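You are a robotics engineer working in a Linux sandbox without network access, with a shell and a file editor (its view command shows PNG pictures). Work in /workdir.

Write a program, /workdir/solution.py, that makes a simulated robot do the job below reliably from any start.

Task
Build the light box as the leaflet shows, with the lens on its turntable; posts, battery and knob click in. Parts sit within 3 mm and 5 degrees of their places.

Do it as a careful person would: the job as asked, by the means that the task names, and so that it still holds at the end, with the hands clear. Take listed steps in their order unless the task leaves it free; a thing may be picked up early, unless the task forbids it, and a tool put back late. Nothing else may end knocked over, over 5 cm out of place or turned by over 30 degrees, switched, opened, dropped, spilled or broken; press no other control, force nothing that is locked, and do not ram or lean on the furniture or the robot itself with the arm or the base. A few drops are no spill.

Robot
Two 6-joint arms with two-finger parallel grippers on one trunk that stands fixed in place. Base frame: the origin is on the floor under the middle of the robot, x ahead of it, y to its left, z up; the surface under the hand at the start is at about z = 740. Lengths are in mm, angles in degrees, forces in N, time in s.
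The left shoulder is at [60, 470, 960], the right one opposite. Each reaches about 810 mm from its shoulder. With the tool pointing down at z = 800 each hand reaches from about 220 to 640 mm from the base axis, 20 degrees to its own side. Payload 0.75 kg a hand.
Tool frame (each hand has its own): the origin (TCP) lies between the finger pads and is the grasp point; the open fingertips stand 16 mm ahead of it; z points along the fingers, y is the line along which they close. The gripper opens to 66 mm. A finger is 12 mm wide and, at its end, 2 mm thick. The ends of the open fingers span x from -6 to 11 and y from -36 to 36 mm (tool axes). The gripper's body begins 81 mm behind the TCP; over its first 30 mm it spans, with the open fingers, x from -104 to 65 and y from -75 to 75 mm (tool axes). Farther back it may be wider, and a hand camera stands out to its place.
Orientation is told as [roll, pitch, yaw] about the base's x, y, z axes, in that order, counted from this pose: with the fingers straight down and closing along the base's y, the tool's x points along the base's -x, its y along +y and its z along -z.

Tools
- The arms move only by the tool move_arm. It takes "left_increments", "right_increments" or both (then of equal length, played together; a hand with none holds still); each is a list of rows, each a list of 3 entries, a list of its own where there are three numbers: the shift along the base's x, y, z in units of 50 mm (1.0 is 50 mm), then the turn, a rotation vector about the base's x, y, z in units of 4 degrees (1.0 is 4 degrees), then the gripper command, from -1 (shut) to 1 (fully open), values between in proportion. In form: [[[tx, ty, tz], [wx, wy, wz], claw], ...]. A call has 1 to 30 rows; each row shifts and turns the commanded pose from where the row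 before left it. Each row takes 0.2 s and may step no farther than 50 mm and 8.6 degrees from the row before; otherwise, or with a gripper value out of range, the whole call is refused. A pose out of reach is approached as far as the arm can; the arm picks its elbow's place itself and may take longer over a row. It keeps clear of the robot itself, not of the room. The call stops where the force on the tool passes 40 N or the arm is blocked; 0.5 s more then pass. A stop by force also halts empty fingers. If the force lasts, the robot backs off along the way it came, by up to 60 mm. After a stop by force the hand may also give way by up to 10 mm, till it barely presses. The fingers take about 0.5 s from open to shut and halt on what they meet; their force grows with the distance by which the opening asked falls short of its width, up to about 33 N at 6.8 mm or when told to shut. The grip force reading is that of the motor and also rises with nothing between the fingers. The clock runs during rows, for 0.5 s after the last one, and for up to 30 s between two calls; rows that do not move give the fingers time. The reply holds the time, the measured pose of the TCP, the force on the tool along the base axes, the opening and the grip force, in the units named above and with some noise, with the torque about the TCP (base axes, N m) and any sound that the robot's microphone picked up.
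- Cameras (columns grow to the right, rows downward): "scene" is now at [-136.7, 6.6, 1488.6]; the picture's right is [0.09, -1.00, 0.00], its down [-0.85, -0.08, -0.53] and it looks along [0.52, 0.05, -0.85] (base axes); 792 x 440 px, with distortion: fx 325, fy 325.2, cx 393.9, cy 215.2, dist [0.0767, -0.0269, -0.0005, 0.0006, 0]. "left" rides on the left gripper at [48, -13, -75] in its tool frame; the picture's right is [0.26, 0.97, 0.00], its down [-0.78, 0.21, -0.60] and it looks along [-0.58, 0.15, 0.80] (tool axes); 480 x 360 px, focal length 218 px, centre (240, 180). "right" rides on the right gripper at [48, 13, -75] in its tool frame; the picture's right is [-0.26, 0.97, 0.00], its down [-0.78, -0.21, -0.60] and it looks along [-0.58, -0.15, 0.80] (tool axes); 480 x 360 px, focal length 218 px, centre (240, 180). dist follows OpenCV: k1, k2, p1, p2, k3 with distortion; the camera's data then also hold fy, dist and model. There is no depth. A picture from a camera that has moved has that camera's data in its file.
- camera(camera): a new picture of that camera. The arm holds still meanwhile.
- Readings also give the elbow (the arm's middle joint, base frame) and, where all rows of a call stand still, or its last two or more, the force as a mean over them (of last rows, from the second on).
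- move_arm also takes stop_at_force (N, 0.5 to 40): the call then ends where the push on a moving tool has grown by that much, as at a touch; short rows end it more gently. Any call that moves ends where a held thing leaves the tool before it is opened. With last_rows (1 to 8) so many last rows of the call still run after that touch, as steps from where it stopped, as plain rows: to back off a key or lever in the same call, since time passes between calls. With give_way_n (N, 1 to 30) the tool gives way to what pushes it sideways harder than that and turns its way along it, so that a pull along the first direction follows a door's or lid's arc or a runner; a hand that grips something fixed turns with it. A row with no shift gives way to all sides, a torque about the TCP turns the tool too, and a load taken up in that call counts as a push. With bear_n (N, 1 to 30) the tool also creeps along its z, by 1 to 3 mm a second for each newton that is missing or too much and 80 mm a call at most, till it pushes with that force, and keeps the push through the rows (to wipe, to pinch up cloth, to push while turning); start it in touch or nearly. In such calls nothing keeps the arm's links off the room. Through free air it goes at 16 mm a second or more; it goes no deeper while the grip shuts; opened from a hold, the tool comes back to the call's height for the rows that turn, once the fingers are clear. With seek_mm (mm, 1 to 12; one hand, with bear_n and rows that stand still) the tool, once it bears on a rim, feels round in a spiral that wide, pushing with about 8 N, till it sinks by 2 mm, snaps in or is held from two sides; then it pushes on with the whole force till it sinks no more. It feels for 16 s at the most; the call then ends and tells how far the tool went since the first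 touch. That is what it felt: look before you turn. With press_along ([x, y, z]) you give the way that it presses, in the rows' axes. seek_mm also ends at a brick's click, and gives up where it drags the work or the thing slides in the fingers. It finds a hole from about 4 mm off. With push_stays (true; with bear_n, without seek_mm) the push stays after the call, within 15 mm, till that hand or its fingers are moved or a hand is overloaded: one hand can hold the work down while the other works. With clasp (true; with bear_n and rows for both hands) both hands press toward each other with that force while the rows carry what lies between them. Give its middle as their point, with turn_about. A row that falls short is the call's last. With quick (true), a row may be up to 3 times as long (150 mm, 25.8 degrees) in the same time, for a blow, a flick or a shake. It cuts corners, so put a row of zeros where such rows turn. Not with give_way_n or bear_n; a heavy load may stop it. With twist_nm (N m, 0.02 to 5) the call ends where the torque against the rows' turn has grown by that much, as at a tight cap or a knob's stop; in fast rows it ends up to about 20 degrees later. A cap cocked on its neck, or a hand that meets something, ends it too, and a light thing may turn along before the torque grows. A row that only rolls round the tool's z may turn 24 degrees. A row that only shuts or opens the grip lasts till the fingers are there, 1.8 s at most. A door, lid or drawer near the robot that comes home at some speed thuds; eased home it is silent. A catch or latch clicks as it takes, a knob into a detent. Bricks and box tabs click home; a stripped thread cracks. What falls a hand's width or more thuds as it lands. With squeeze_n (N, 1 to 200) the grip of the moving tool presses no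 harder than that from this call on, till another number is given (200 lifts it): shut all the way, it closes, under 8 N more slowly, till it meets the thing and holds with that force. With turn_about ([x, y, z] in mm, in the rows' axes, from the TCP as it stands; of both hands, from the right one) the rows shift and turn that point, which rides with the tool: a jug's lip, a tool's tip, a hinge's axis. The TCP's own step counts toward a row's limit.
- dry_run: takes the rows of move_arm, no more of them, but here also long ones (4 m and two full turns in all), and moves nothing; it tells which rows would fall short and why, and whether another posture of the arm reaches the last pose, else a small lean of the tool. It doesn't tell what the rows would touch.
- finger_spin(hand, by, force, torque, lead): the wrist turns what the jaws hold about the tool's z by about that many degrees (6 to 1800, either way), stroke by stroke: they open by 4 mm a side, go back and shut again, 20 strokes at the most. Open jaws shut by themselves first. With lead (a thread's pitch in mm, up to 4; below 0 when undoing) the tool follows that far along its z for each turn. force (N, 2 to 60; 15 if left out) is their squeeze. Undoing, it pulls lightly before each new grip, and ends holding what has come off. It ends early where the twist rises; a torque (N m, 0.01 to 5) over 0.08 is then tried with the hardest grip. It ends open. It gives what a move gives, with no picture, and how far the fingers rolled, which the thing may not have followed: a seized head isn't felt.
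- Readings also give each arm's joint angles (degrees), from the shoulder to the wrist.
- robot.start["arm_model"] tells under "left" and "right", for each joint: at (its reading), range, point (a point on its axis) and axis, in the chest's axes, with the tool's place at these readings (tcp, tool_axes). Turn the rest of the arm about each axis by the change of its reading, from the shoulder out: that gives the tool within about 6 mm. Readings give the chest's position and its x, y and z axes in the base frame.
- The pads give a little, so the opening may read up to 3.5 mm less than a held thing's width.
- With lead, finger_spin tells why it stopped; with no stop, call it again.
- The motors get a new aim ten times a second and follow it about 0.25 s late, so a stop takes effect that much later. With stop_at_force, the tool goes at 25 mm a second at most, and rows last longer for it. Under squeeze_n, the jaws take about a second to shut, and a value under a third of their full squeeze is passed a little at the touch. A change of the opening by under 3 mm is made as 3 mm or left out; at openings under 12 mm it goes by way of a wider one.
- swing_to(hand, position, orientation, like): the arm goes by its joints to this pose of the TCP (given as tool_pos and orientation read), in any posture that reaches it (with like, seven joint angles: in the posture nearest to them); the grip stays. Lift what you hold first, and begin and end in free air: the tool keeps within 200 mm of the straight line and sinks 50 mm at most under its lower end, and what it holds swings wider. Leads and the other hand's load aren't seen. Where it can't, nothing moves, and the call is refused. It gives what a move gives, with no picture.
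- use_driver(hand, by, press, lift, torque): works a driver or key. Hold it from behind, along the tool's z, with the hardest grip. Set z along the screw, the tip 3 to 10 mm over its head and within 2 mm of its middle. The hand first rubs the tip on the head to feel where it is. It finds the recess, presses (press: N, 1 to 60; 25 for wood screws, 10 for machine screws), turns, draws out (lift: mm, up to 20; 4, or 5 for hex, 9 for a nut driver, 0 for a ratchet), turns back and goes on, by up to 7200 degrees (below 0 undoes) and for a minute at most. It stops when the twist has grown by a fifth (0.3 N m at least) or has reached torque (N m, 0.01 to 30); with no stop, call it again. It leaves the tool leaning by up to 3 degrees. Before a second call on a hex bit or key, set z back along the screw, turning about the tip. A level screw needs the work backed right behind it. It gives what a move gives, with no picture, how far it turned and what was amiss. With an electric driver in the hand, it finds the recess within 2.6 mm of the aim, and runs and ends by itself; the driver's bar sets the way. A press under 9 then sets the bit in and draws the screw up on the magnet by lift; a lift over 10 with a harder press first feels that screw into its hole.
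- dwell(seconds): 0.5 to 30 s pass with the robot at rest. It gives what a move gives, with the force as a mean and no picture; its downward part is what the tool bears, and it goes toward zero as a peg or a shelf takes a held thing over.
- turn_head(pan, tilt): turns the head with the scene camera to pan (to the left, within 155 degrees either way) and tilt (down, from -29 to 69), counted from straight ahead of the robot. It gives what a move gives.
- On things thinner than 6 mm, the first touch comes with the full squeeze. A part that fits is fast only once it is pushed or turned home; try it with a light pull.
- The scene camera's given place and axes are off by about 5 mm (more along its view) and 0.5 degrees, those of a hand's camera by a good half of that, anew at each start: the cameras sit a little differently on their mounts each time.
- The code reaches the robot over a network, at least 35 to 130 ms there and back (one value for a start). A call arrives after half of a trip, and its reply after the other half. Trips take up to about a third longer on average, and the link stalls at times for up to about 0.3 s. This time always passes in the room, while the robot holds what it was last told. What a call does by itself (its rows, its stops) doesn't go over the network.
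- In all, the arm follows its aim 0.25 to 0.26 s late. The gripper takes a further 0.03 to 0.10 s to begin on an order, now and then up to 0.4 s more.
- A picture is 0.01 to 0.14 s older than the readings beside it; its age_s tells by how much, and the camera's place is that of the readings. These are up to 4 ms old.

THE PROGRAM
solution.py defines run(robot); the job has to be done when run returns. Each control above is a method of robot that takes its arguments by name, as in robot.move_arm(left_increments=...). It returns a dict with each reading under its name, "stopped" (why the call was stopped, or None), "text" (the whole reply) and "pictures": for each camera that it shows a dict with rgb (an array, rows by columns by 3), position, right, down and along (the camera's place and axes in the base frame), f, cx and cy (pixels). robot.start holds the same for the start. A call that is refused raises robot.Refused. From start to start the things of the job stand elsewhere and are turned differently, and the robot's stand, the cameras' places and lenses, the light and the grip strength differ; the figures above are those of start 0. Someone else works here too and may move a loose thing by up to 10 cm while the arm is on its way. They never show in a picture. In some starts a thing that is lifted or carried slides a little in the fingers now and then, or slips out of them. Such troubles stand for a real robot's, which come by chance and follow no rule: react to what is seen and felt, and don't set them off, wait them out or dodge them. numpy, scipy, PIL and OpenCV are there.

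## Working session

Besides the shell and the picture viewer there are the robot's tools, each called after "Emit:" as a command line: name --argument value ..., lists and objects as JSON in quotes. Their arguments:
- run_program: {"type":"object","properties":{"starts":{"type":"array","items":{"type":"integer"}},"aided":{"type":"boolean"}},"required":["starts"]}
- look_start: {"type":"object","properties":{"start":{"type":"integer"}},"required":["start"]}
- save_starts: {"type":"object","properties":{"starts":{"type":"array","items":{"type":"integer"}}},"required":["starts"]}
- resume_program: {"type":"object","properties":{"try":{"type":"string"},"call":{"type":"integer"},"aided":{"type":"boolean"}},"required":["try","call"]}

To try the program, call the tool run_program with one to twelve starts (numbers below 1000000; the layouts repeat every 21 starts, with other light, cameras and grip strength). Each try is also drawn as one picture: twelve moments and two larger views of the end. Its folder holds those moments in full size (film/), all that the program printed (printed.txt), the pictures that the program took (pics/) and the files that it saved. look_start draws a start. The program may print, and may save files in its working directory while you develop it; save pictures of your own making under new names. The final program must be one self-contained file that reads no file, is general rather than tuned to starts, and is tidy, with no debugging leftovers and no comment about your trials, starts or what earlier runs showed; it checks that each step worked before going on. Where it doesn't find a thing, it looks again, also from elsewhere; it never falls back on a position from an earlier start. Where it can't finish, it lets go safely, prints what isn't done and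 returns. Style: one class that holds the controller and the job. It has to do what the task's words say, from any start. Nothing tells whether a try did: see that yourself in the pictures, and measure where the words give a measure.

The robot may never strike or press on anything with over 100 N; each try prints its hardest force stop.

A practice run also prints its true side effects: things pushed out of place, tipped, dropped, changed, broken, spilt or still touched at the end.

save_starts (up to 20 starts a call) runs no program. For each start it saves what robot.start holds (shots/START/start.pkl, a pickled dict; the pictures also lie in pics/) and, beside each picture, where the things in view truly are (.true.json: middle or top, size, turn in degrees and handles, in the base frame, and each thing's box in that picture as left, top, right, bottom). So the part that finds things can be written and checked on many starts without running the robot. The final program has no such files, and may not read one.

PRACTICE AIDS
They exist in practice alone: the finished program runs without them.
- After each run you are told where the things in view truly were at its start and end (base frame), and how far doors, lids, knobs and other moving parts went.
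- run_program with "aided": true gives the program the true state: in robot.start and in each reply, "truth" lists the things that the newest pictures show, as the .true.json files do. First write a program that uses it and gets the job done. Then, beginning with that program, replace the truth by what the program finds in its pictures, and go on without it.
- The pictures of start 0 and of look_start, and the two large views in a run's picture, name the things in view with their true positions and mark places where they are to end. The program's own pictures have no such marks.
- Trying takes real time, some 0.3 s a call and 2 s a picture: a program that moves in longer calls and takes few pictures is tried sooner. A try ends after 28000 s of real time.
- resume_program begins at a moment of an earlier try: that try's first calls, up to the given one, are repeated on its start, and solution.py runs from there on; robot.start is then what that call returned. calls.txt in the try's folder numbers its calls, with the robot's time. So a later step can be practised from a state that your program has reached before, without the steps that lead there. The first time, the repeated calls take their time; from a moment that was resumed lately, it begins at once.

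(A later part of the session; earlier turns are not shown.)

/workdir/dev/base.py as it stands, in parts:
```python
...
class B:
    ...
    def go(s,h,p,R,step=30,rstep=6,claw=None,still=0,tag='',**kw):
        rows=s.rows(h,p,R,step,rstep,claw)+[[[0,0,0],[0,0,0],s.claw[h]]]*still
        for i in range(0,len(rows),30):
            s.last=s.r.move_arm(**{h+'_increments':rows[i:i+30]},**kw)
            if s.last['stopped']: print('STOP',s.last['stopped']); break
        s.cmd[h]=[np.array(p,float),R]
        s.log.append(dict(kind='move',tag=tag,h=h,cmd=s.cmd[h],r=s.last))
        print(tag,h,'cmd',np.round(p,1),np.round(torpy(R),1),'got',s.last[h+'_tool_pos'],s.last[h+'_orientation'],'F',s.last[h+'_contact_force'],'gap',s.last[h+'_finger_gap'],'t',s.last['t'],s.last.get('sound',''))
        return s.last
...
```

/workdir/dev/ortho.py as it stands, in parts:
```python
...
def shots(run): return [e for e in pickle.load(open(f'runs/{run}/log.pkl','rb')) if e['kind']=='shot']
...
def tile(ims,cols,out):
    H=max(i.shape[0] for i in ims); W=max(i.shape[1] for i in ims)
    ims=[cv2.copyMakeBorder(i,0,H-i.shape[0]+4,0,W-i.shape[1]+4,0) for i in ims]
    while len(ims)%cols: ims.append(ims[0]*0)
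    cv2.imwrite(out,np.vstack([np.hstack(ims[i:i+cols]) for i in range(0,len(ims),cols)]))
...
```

View /workdir/pics/a.png

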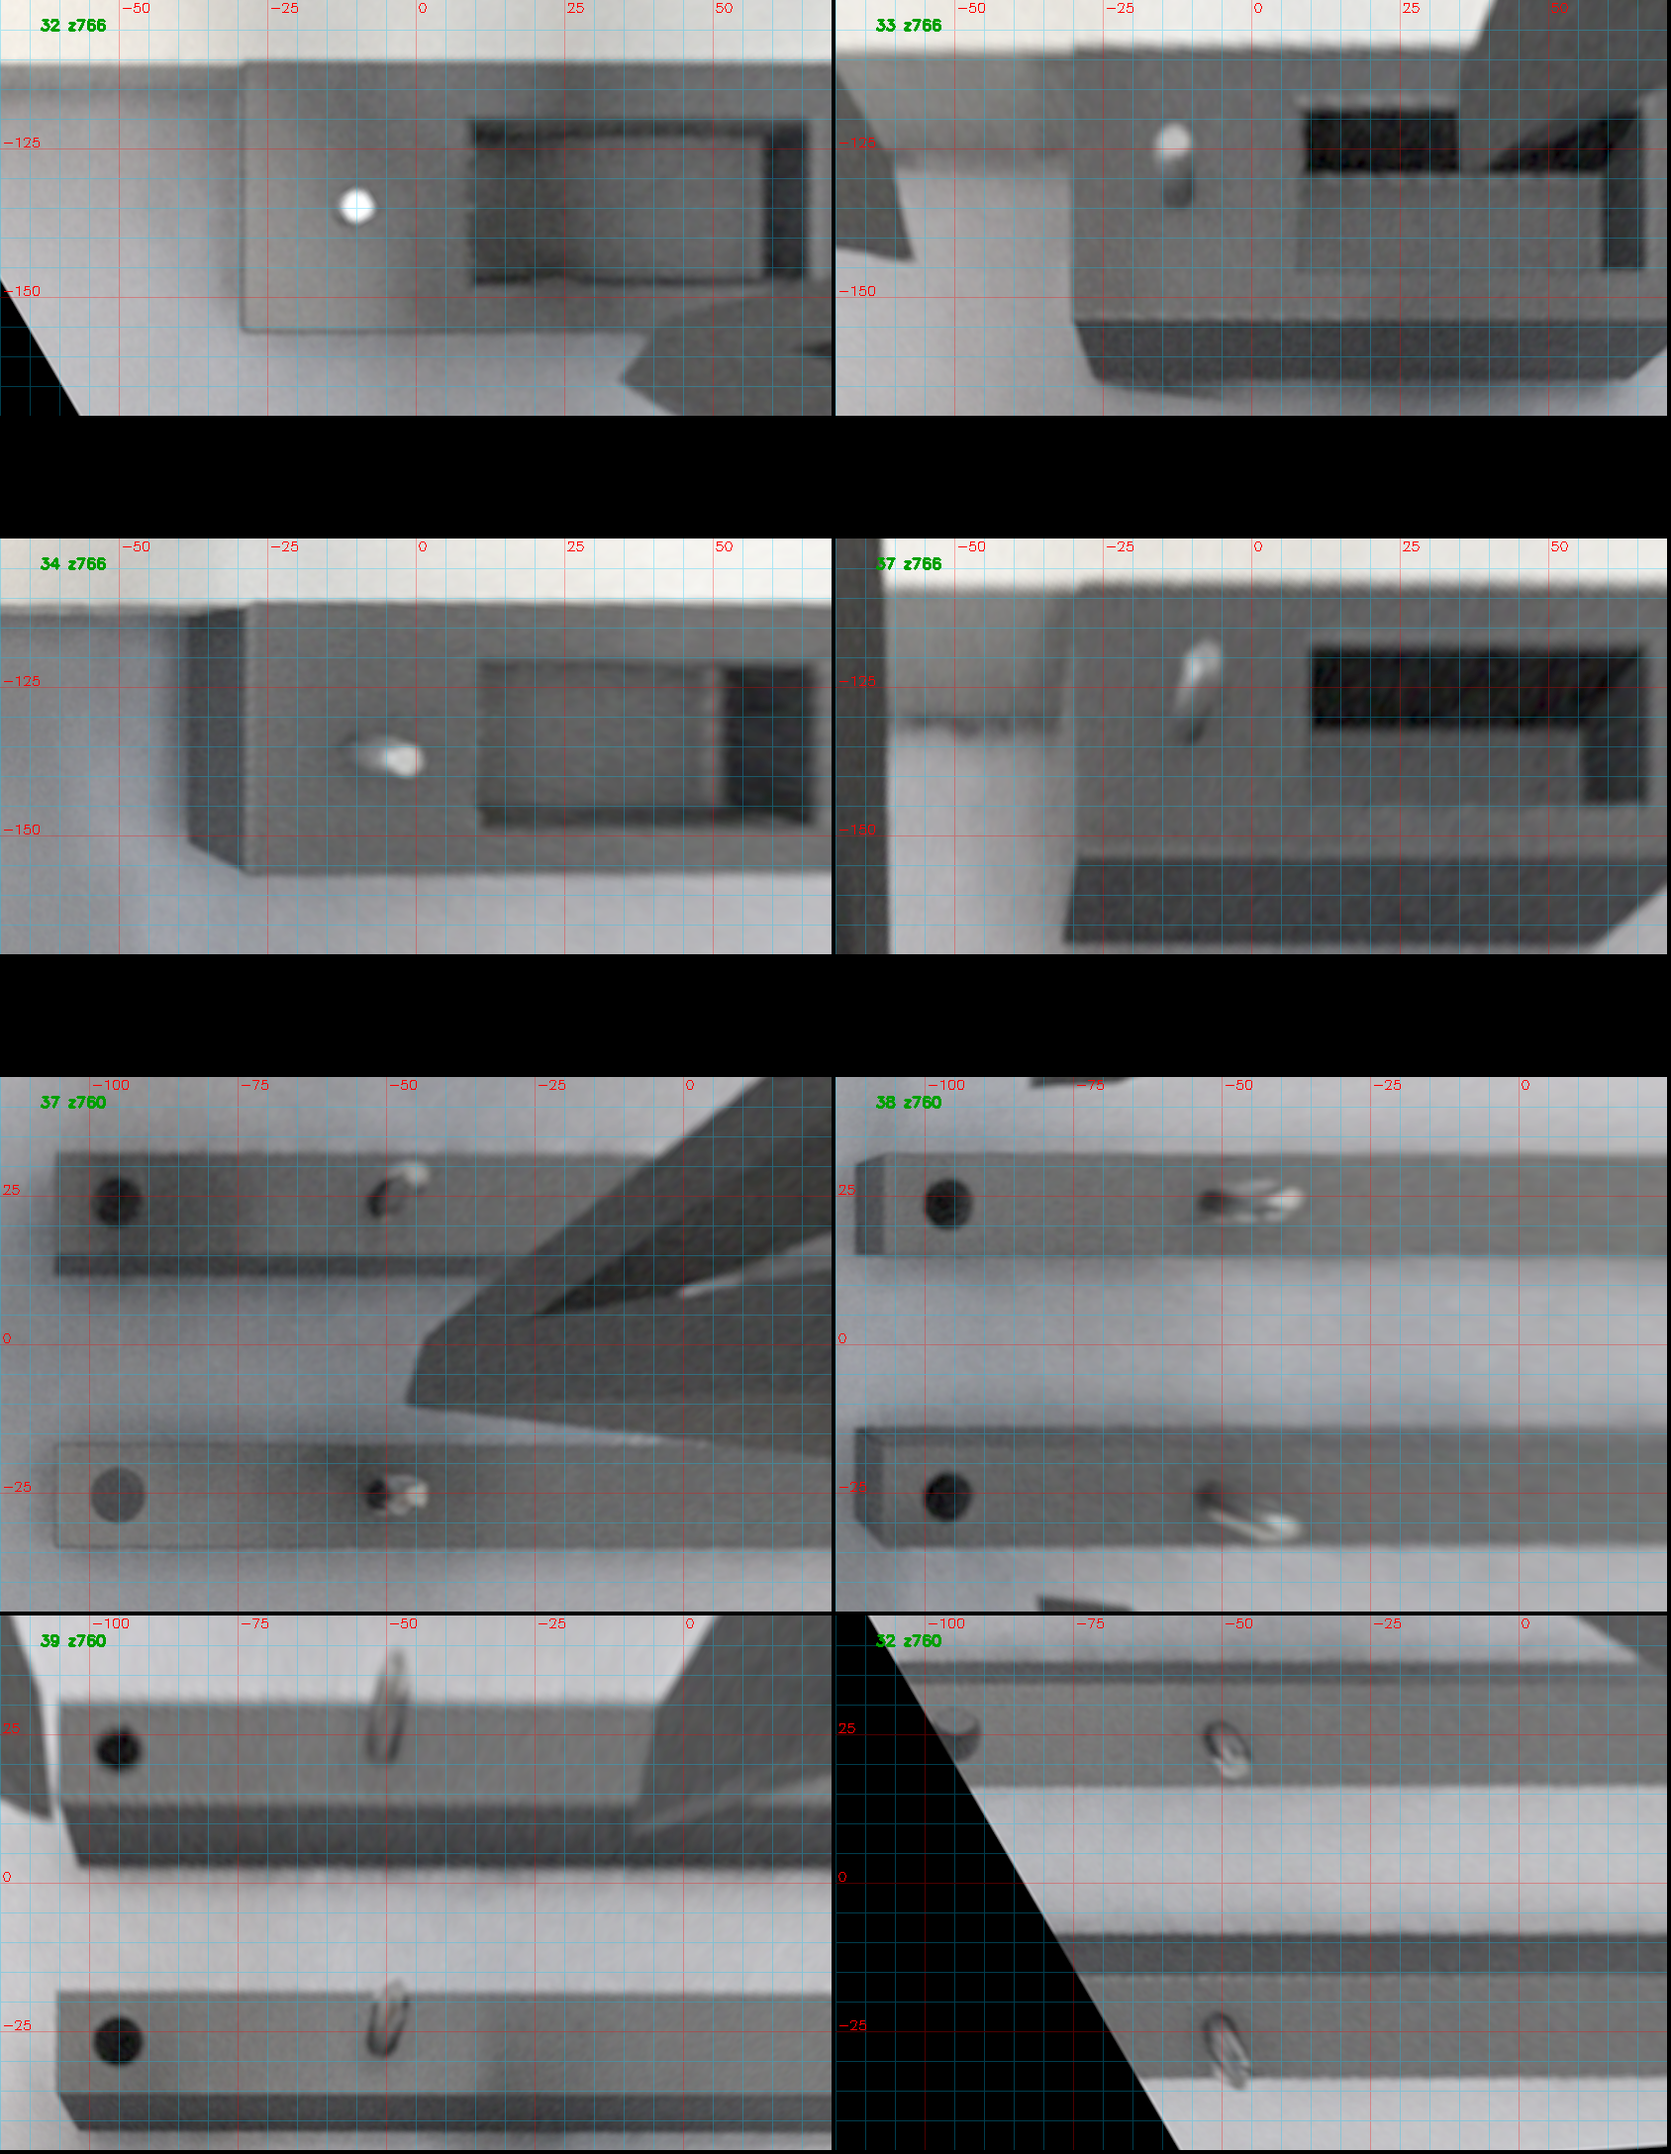

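View /workdir/pics/b.png

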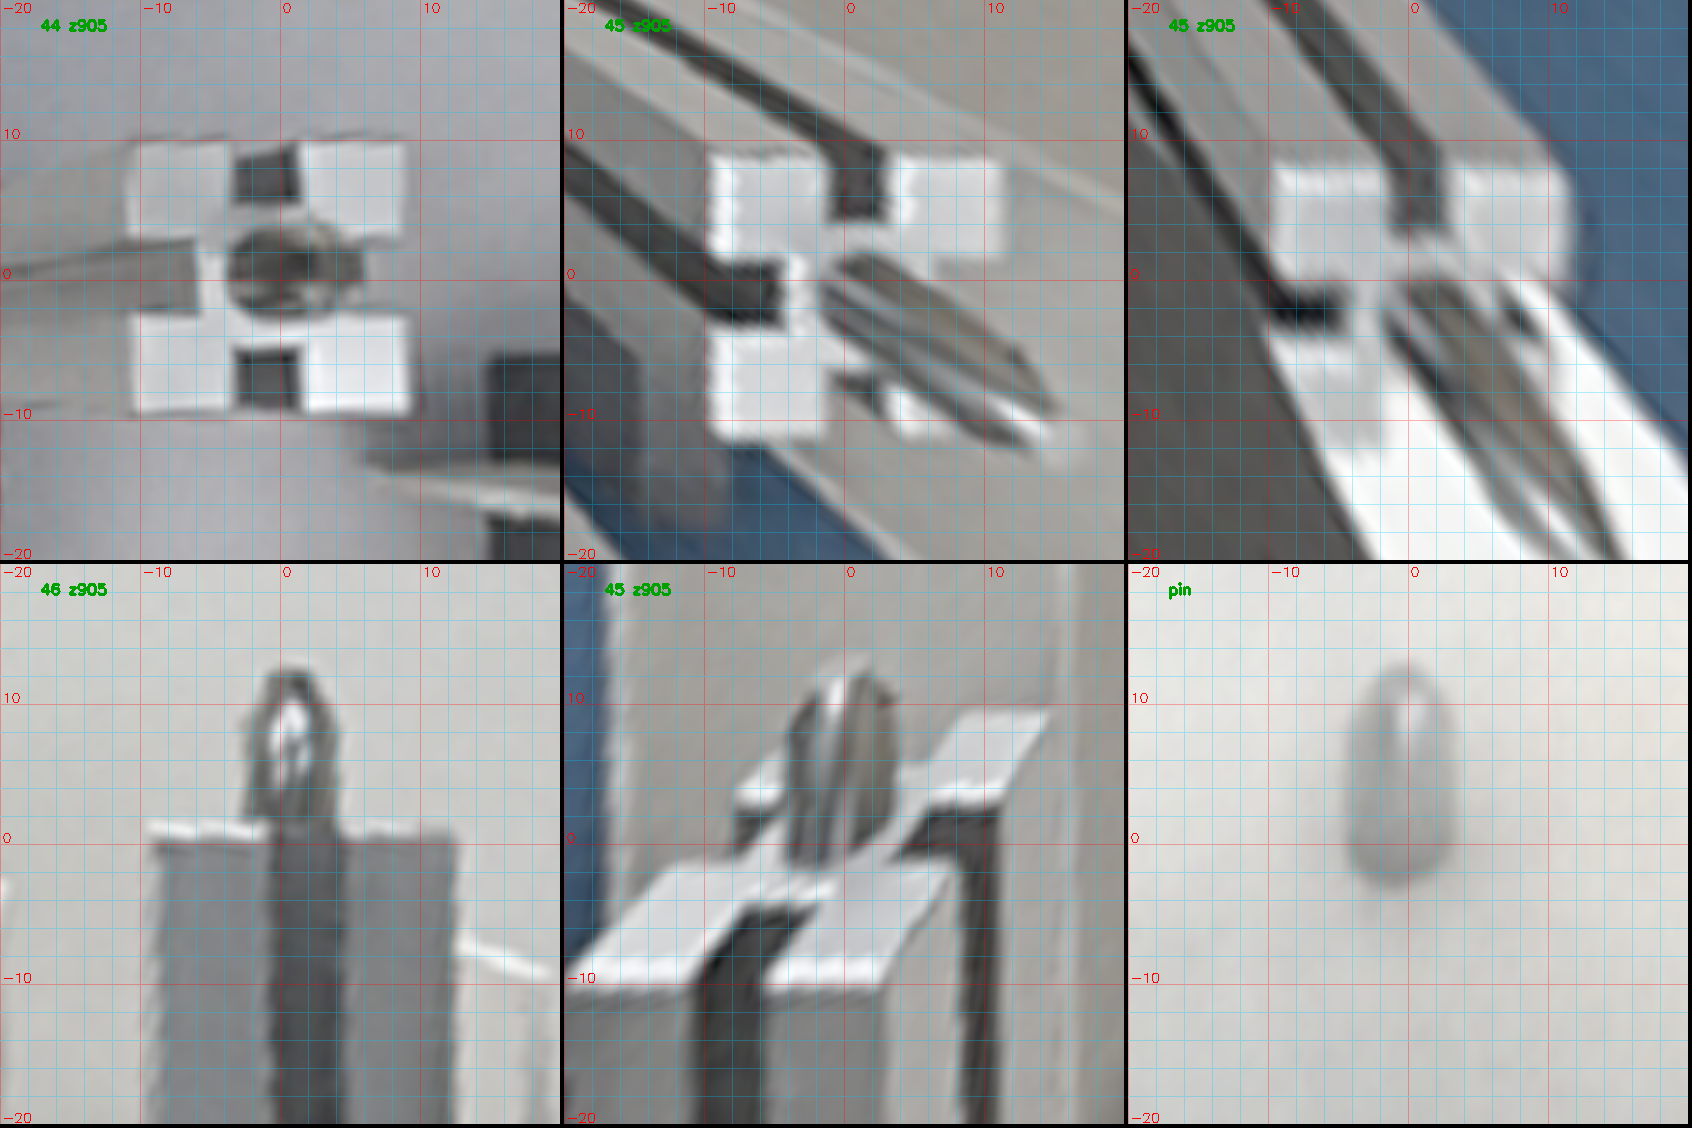

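```bash
cd /workdir
python3 - <<'E'
import sys; sys.path.insert(0,'dev')
from ortho import *
L=shots('006_start0')
S=[e for e in L if e['tag']=='fing']
print([(e['h'],e['r'][e['h']+'_finger_gap']) for e in S])
ims=[]
for e in (S[0],S[3]):
    im=cv2.resize(e['pic']['rgb'][...,::-1],None,fx=2,fy=2,interpolation=cv2.INTER_CUBIC); im=(255*(im/255.)**.5).astype(np.uint8)
    g=cv2.GaussianBlur(e['pic']['rgb'].mean(2),(0,0),.8); m=cv2.resize(g,None,fx=4,fy=4,interpolation=cv2.INTER_CUBIC)<85
    for c in cv2.findContours(m.astype(np.uint8),cv2.RETR_LIST,cv2.CHAIN_APPROX_NONE)[0]:
        if cv2.contourArea(c)>9000:
            p=(cv2.approxPolyDP(c,5,True)[:,0]+.5)/4-.5; print(np.round(p,1).tolist())
            for u in p: cv2.circle(im,(int(u[0]*2),int(u[1]*2)),3,(0,0,255),-1); cv2.putText(im,'%d,%d'%tuple(u),(int(u[0]*2)-30,int(u[1]*2)-4),0,.4,(0,0,255),1)
    ims.append(im)
tile(ims,2,'pics/a.png')
E
```

```text
[('left', 66.0), ('left', 49.9), ('left', 33.1), ('left', 19.9), ('left', 10.1), ('left', 0.0), ('right', 66.0), ('right', 49.9), ('right', 33.1), ('right', 19.9), ('right', 10.1), ('right', 0.0)]
[[167.9, 118.6], [-0.4, 134.6], [-0.4, 138.9], [2.4, 139.1], [-0.4, 139.6], [-0.4, 211.6], [12.4, 205.6], [63.9, 206.4], [35.1, 233.4], [14.4, 258.1], [11.6, 257.4], [-0.4, 239.1], [-0.4, 359.4], [30.6, 359.4], [41.6, 339.9], [47.4, 341.4], [53.9, 338.6], [68.6, 322.6], [166.6, 138.4]]
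[[479.4, 8.6], [357.4, 75.4], [334.4, 165.9], [332.4, 166.9], [308.4, 153.4], [306.1, 154.4], [299.1, 170.6], [313.4, 247.9], [285.1, 359.4], [479.4, 359.4]]
[[218.4, 131.4], [129.4, 153.6], [111.6, 160.1], [68.6, 150.1], [59.1, 150.6], [39.1, 158.6], [25.1, 170.1], [11.4, 187.6], [-0.4, 209.6], [-0.4, 359.4], [141.1, 359.4], [143.4, 350.4], [147.9, 346.4], [155.9, 326.6], [213.9, 152.9]]
[[479.4, 10.6], [360.1, 75.1], [330.9, 185.4], [323.1, 182.1], [266.4, 144.1], [261.9, 143.4], [256.6, 158.1], [257.1, 181.9], [258.9, 189.1], [266.4, 337.9], [272.6, 359.4], [479.4, 359.4], [479.4, 347.4], [459.9, 321.9], [479.4, 263.9]]
```

View /workdir/pics/a.png

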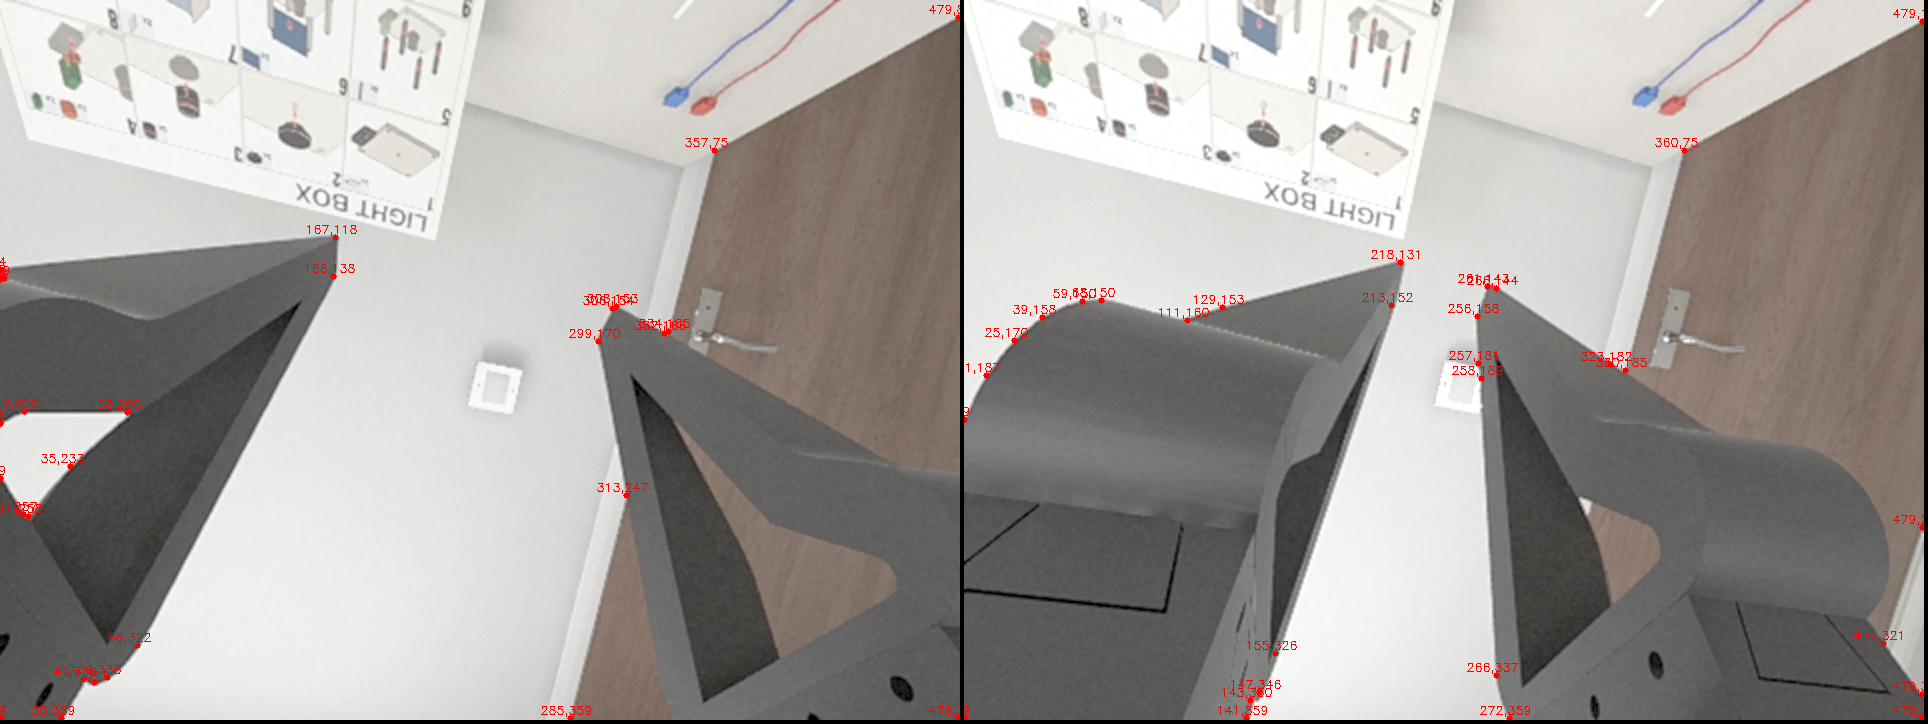

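```bash
cd /workdir; ls -la . dev runs; cat dev/base.py
```

```text
.:
total 84
drwxr-xr-x  7 agent agent  4096 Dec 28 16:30 .
drwxr-xr-x 22 root  root   4096 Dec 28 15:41 ..
drwxr-xr-x  2 agent agent  4096 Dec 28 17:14 dev
drwxr-xr-x  2 agent agent  4096 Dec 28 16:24 pics
drwxr-xr-x  9 agent agent  4096 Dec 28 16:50 runs
-rw-r--r--  1 agent agent   703 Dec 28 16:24 sheet.py
drwxr-xr-x 27 agent agent  4096 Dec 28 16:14 shots
-rw-r--r--  1 agent agent 15988 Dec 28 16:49 solution.py
drwxr-xr-x  3 agent agent  4096 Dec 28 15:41 start0
-rw-r--r--  1 agent agent   880 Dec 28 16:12 tab.py
-rw-r--r--  1 agent agent 28531 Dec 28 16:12 truths.txt

dev:
total 357220
drwxr-xr-x 2 agent agent      4096 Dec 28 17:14 .
drwxr-xr-x 7 agent agent      4096 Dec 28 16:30 ..
-rw-r--r-- 1 agent agent      1065 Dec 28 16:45 an1.py
-rw-r--r-- 1 agent agent      1528 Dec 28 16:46 an2.py
-rw-r--r-- 1 agent agent       735 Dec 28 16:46 an3.py
-rw-r--r-- 1 agent agent      1587 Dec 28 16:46 an4.py
-rw-r--r-- 1 agent agent      3005 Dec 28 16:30 base.py
-rw-r--r-- 1 agent agent 365726527 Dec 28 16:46 cal.pkl
-rw-r--r-- 1 agent agent      3493 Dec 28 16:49 core0.py
-rw-r--r-- 1 agent agent       827 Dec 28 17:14 dump.py
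-rw-r--r-- 1 agent agent       941 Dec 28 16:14 e1.py
-rw-r--r-- 1 agent agent      1425 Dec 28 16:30 e2.py
-rw-r--r-- 1 agent agent      3857 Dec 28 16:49 e3.py
-rw-r--r-- 1 agent agent      5633 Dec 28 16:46 eng.py
-rw-r--r-- 1 agent agent      1749 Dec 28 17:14 ortho.py

runs:
total 36
drwxr-xr-x 9 agent agent 4096 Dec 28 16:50 .
drwxr-xr-x 7 agent agent 4096 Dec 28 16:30 ..
drwxr-xr-x 3 agent agent 4096 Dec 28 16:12 002_start1
drwxr-xr-x 4 agent agent 4096 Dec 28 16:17 004_start0
drwxr-xr-x 4 agent agent 4096 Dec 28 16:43 005_start0
drwxr-xr-x 4 agent agent 4096 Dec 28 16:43 005_start2
drwxr-xr-x 4 agent agent 4096 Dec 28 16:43 005_start8
drwxr-xr-x 4 agent agent 4096 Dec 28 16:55 006_start0
drwxr-xr-x 4 agent agent 4096 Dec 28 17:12 006_start21
import numpy as np, pickle, time
from scipy.spatial.transform import Rotation as Rot
R0=np.diag([-1.,1.,-1.])
def rpy(o): return Rot.from_euler('xyz',o,degrees=True).as_matrix()@R0
def torpy(R): return Rot.from_matrix(R@R0).as_euler('xyz',degrees=True)
def Rz(a): c,s=np.cos(np.radians(a)),np.sin(np.radians(a)); return np.array([[c,-s,0],[s,c,0],[0,0,1.]])
def Ry(a): c,s=np.cos(np.radians(a)),np.sin(np.radians(a)); return np.array([[c,0,s],[0,1.,0],[-s,0,c]])
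def Rx(a): c,s=np.cos(np.radians(a)),np.sin(np.radians(a)); return np.array([[1.,0,0],[0,c,-s],[0,s,c]])
SG={'left':-1,'right':1}
def tool(az,tilt,roll=0): return Rz(az)@Ry(180-tilt)@Rz(roll)
def fk(h,q):
    s=SG[h]; A=Rz(s*q[0]); B=A@Ry(q[1]+q[2]); R=B@Rz(s*q[3])@Ry(q[4])@Rz(s*q[5])
    return np.array([60,-470*s,960.])+A@Ry(q[1])@[60,0,300.]+B[:,2]*300+R[:,2]*200,R
L1=np.hypot(60,300); A1=np.degrees(np.arctan2(60,300))
def ik(h,p,R):
    s=SG[h]; w=np.array(p,float)-200*R[:,2]-[60,-470*s,960.]; d=np.linalg.norm(w)
    if d>L1+300: return None
    az=np.degrees(np.arctan2(w[1],w[0])); el=np.degrees(np.arctan2(np.hypot(w[0],w[1]),w[2]))
    q2=el-np.degrees(np.arccos((L1**2+d*d-300**2)/(2*L1*d)))-A1
    q3=np.degrees(np.arccos((d*d-L1**2-300**2)/(2*L1*300)))+A1
    M=(Rz(az)@Ry(q2+q3)).T@R
    return np.array([s*az,q2,q3,s*np.degrees(np.arctan2(M[1,2],M[0,2])),np.degrees(np.arccos(M[2,2])),s*np.degrees(np.arctan2(M[2,1],-M[2,0]))])
class B:
    def __init__(s,robot):
        s.r=robot; s.last=robot.start; s.log=[]
        s.cmd={h:[np.array(s.last[h+'_tool_pos'],float),rpy(s.last[h+'_orientation'])] for h in('left','right')}
        s.claw={'left':1.,'right':1.}
    def pose(s,h): return np.array(s.last[h+'_tool_pos'],float),rpy(s.last[h+'_orientation'])
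    def rows(s,h,p,R,step=30,rstep=6,claw=None):
        p0,Ra=s.cmd[h]; d=np.array(p,float)-p0; w=np.degrees(Rot.from_matrix(R@Ra.T).as_rotvec())
        n=int(max(1,np.ceil(np.linalg.norm(d)/step),np.ceil(np.linalg.norm(w)/rstep)))
        if claw is not None: s.claw[h]=claw
        return [[list(d/n/50),list(w/n/4),s.claw[h]] for _ in range(n)]
    def go(s,h,p,R,step=30,rstep=6,claw=None,still=0,tag='',**kw):
        rows=s.rows(h,p,R,step,rstep,claw)+[[[0,0,0],[0,0,0],s.claw[h]]]*still
        for i in range(0,len(rows),30):
            s.last=s.r.move_arm(**{h+'_increments':rows[i:i+30]},**kw)
            if s.last['stopped']: print('STOP',s.last['stopped']); break
        s.cmd[h]=[np.array(p,float),R]
        s.log.append(dict(kind='move',tag=tag,h=h,cmd=s.cmd[h],r=s.last))
        print(tag,h,'cmd',np.round(p,1),np.round(torpy(R),1),'got',s.last[h+'_tool_pos'],s.last[h+'_orientation'],'F',s.last[h+'_contact_force'],'gap',s.last[h+'_finger_gap'],'t',s.last['t'],s.last.get('sound',''))
        return s.last
    def shot(s,c,tag=''):
        r=s.r.camera(camera=c); s.log.append(dict(kind='shot',tag=tag,h=c,pic=r['pictures'][c],truth=r.get('truth'),r=s.last,cmd=dict(s.cmd))); return r
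    def save(s): pickle.dump(s.log,open('log.pkl','wb'))
```

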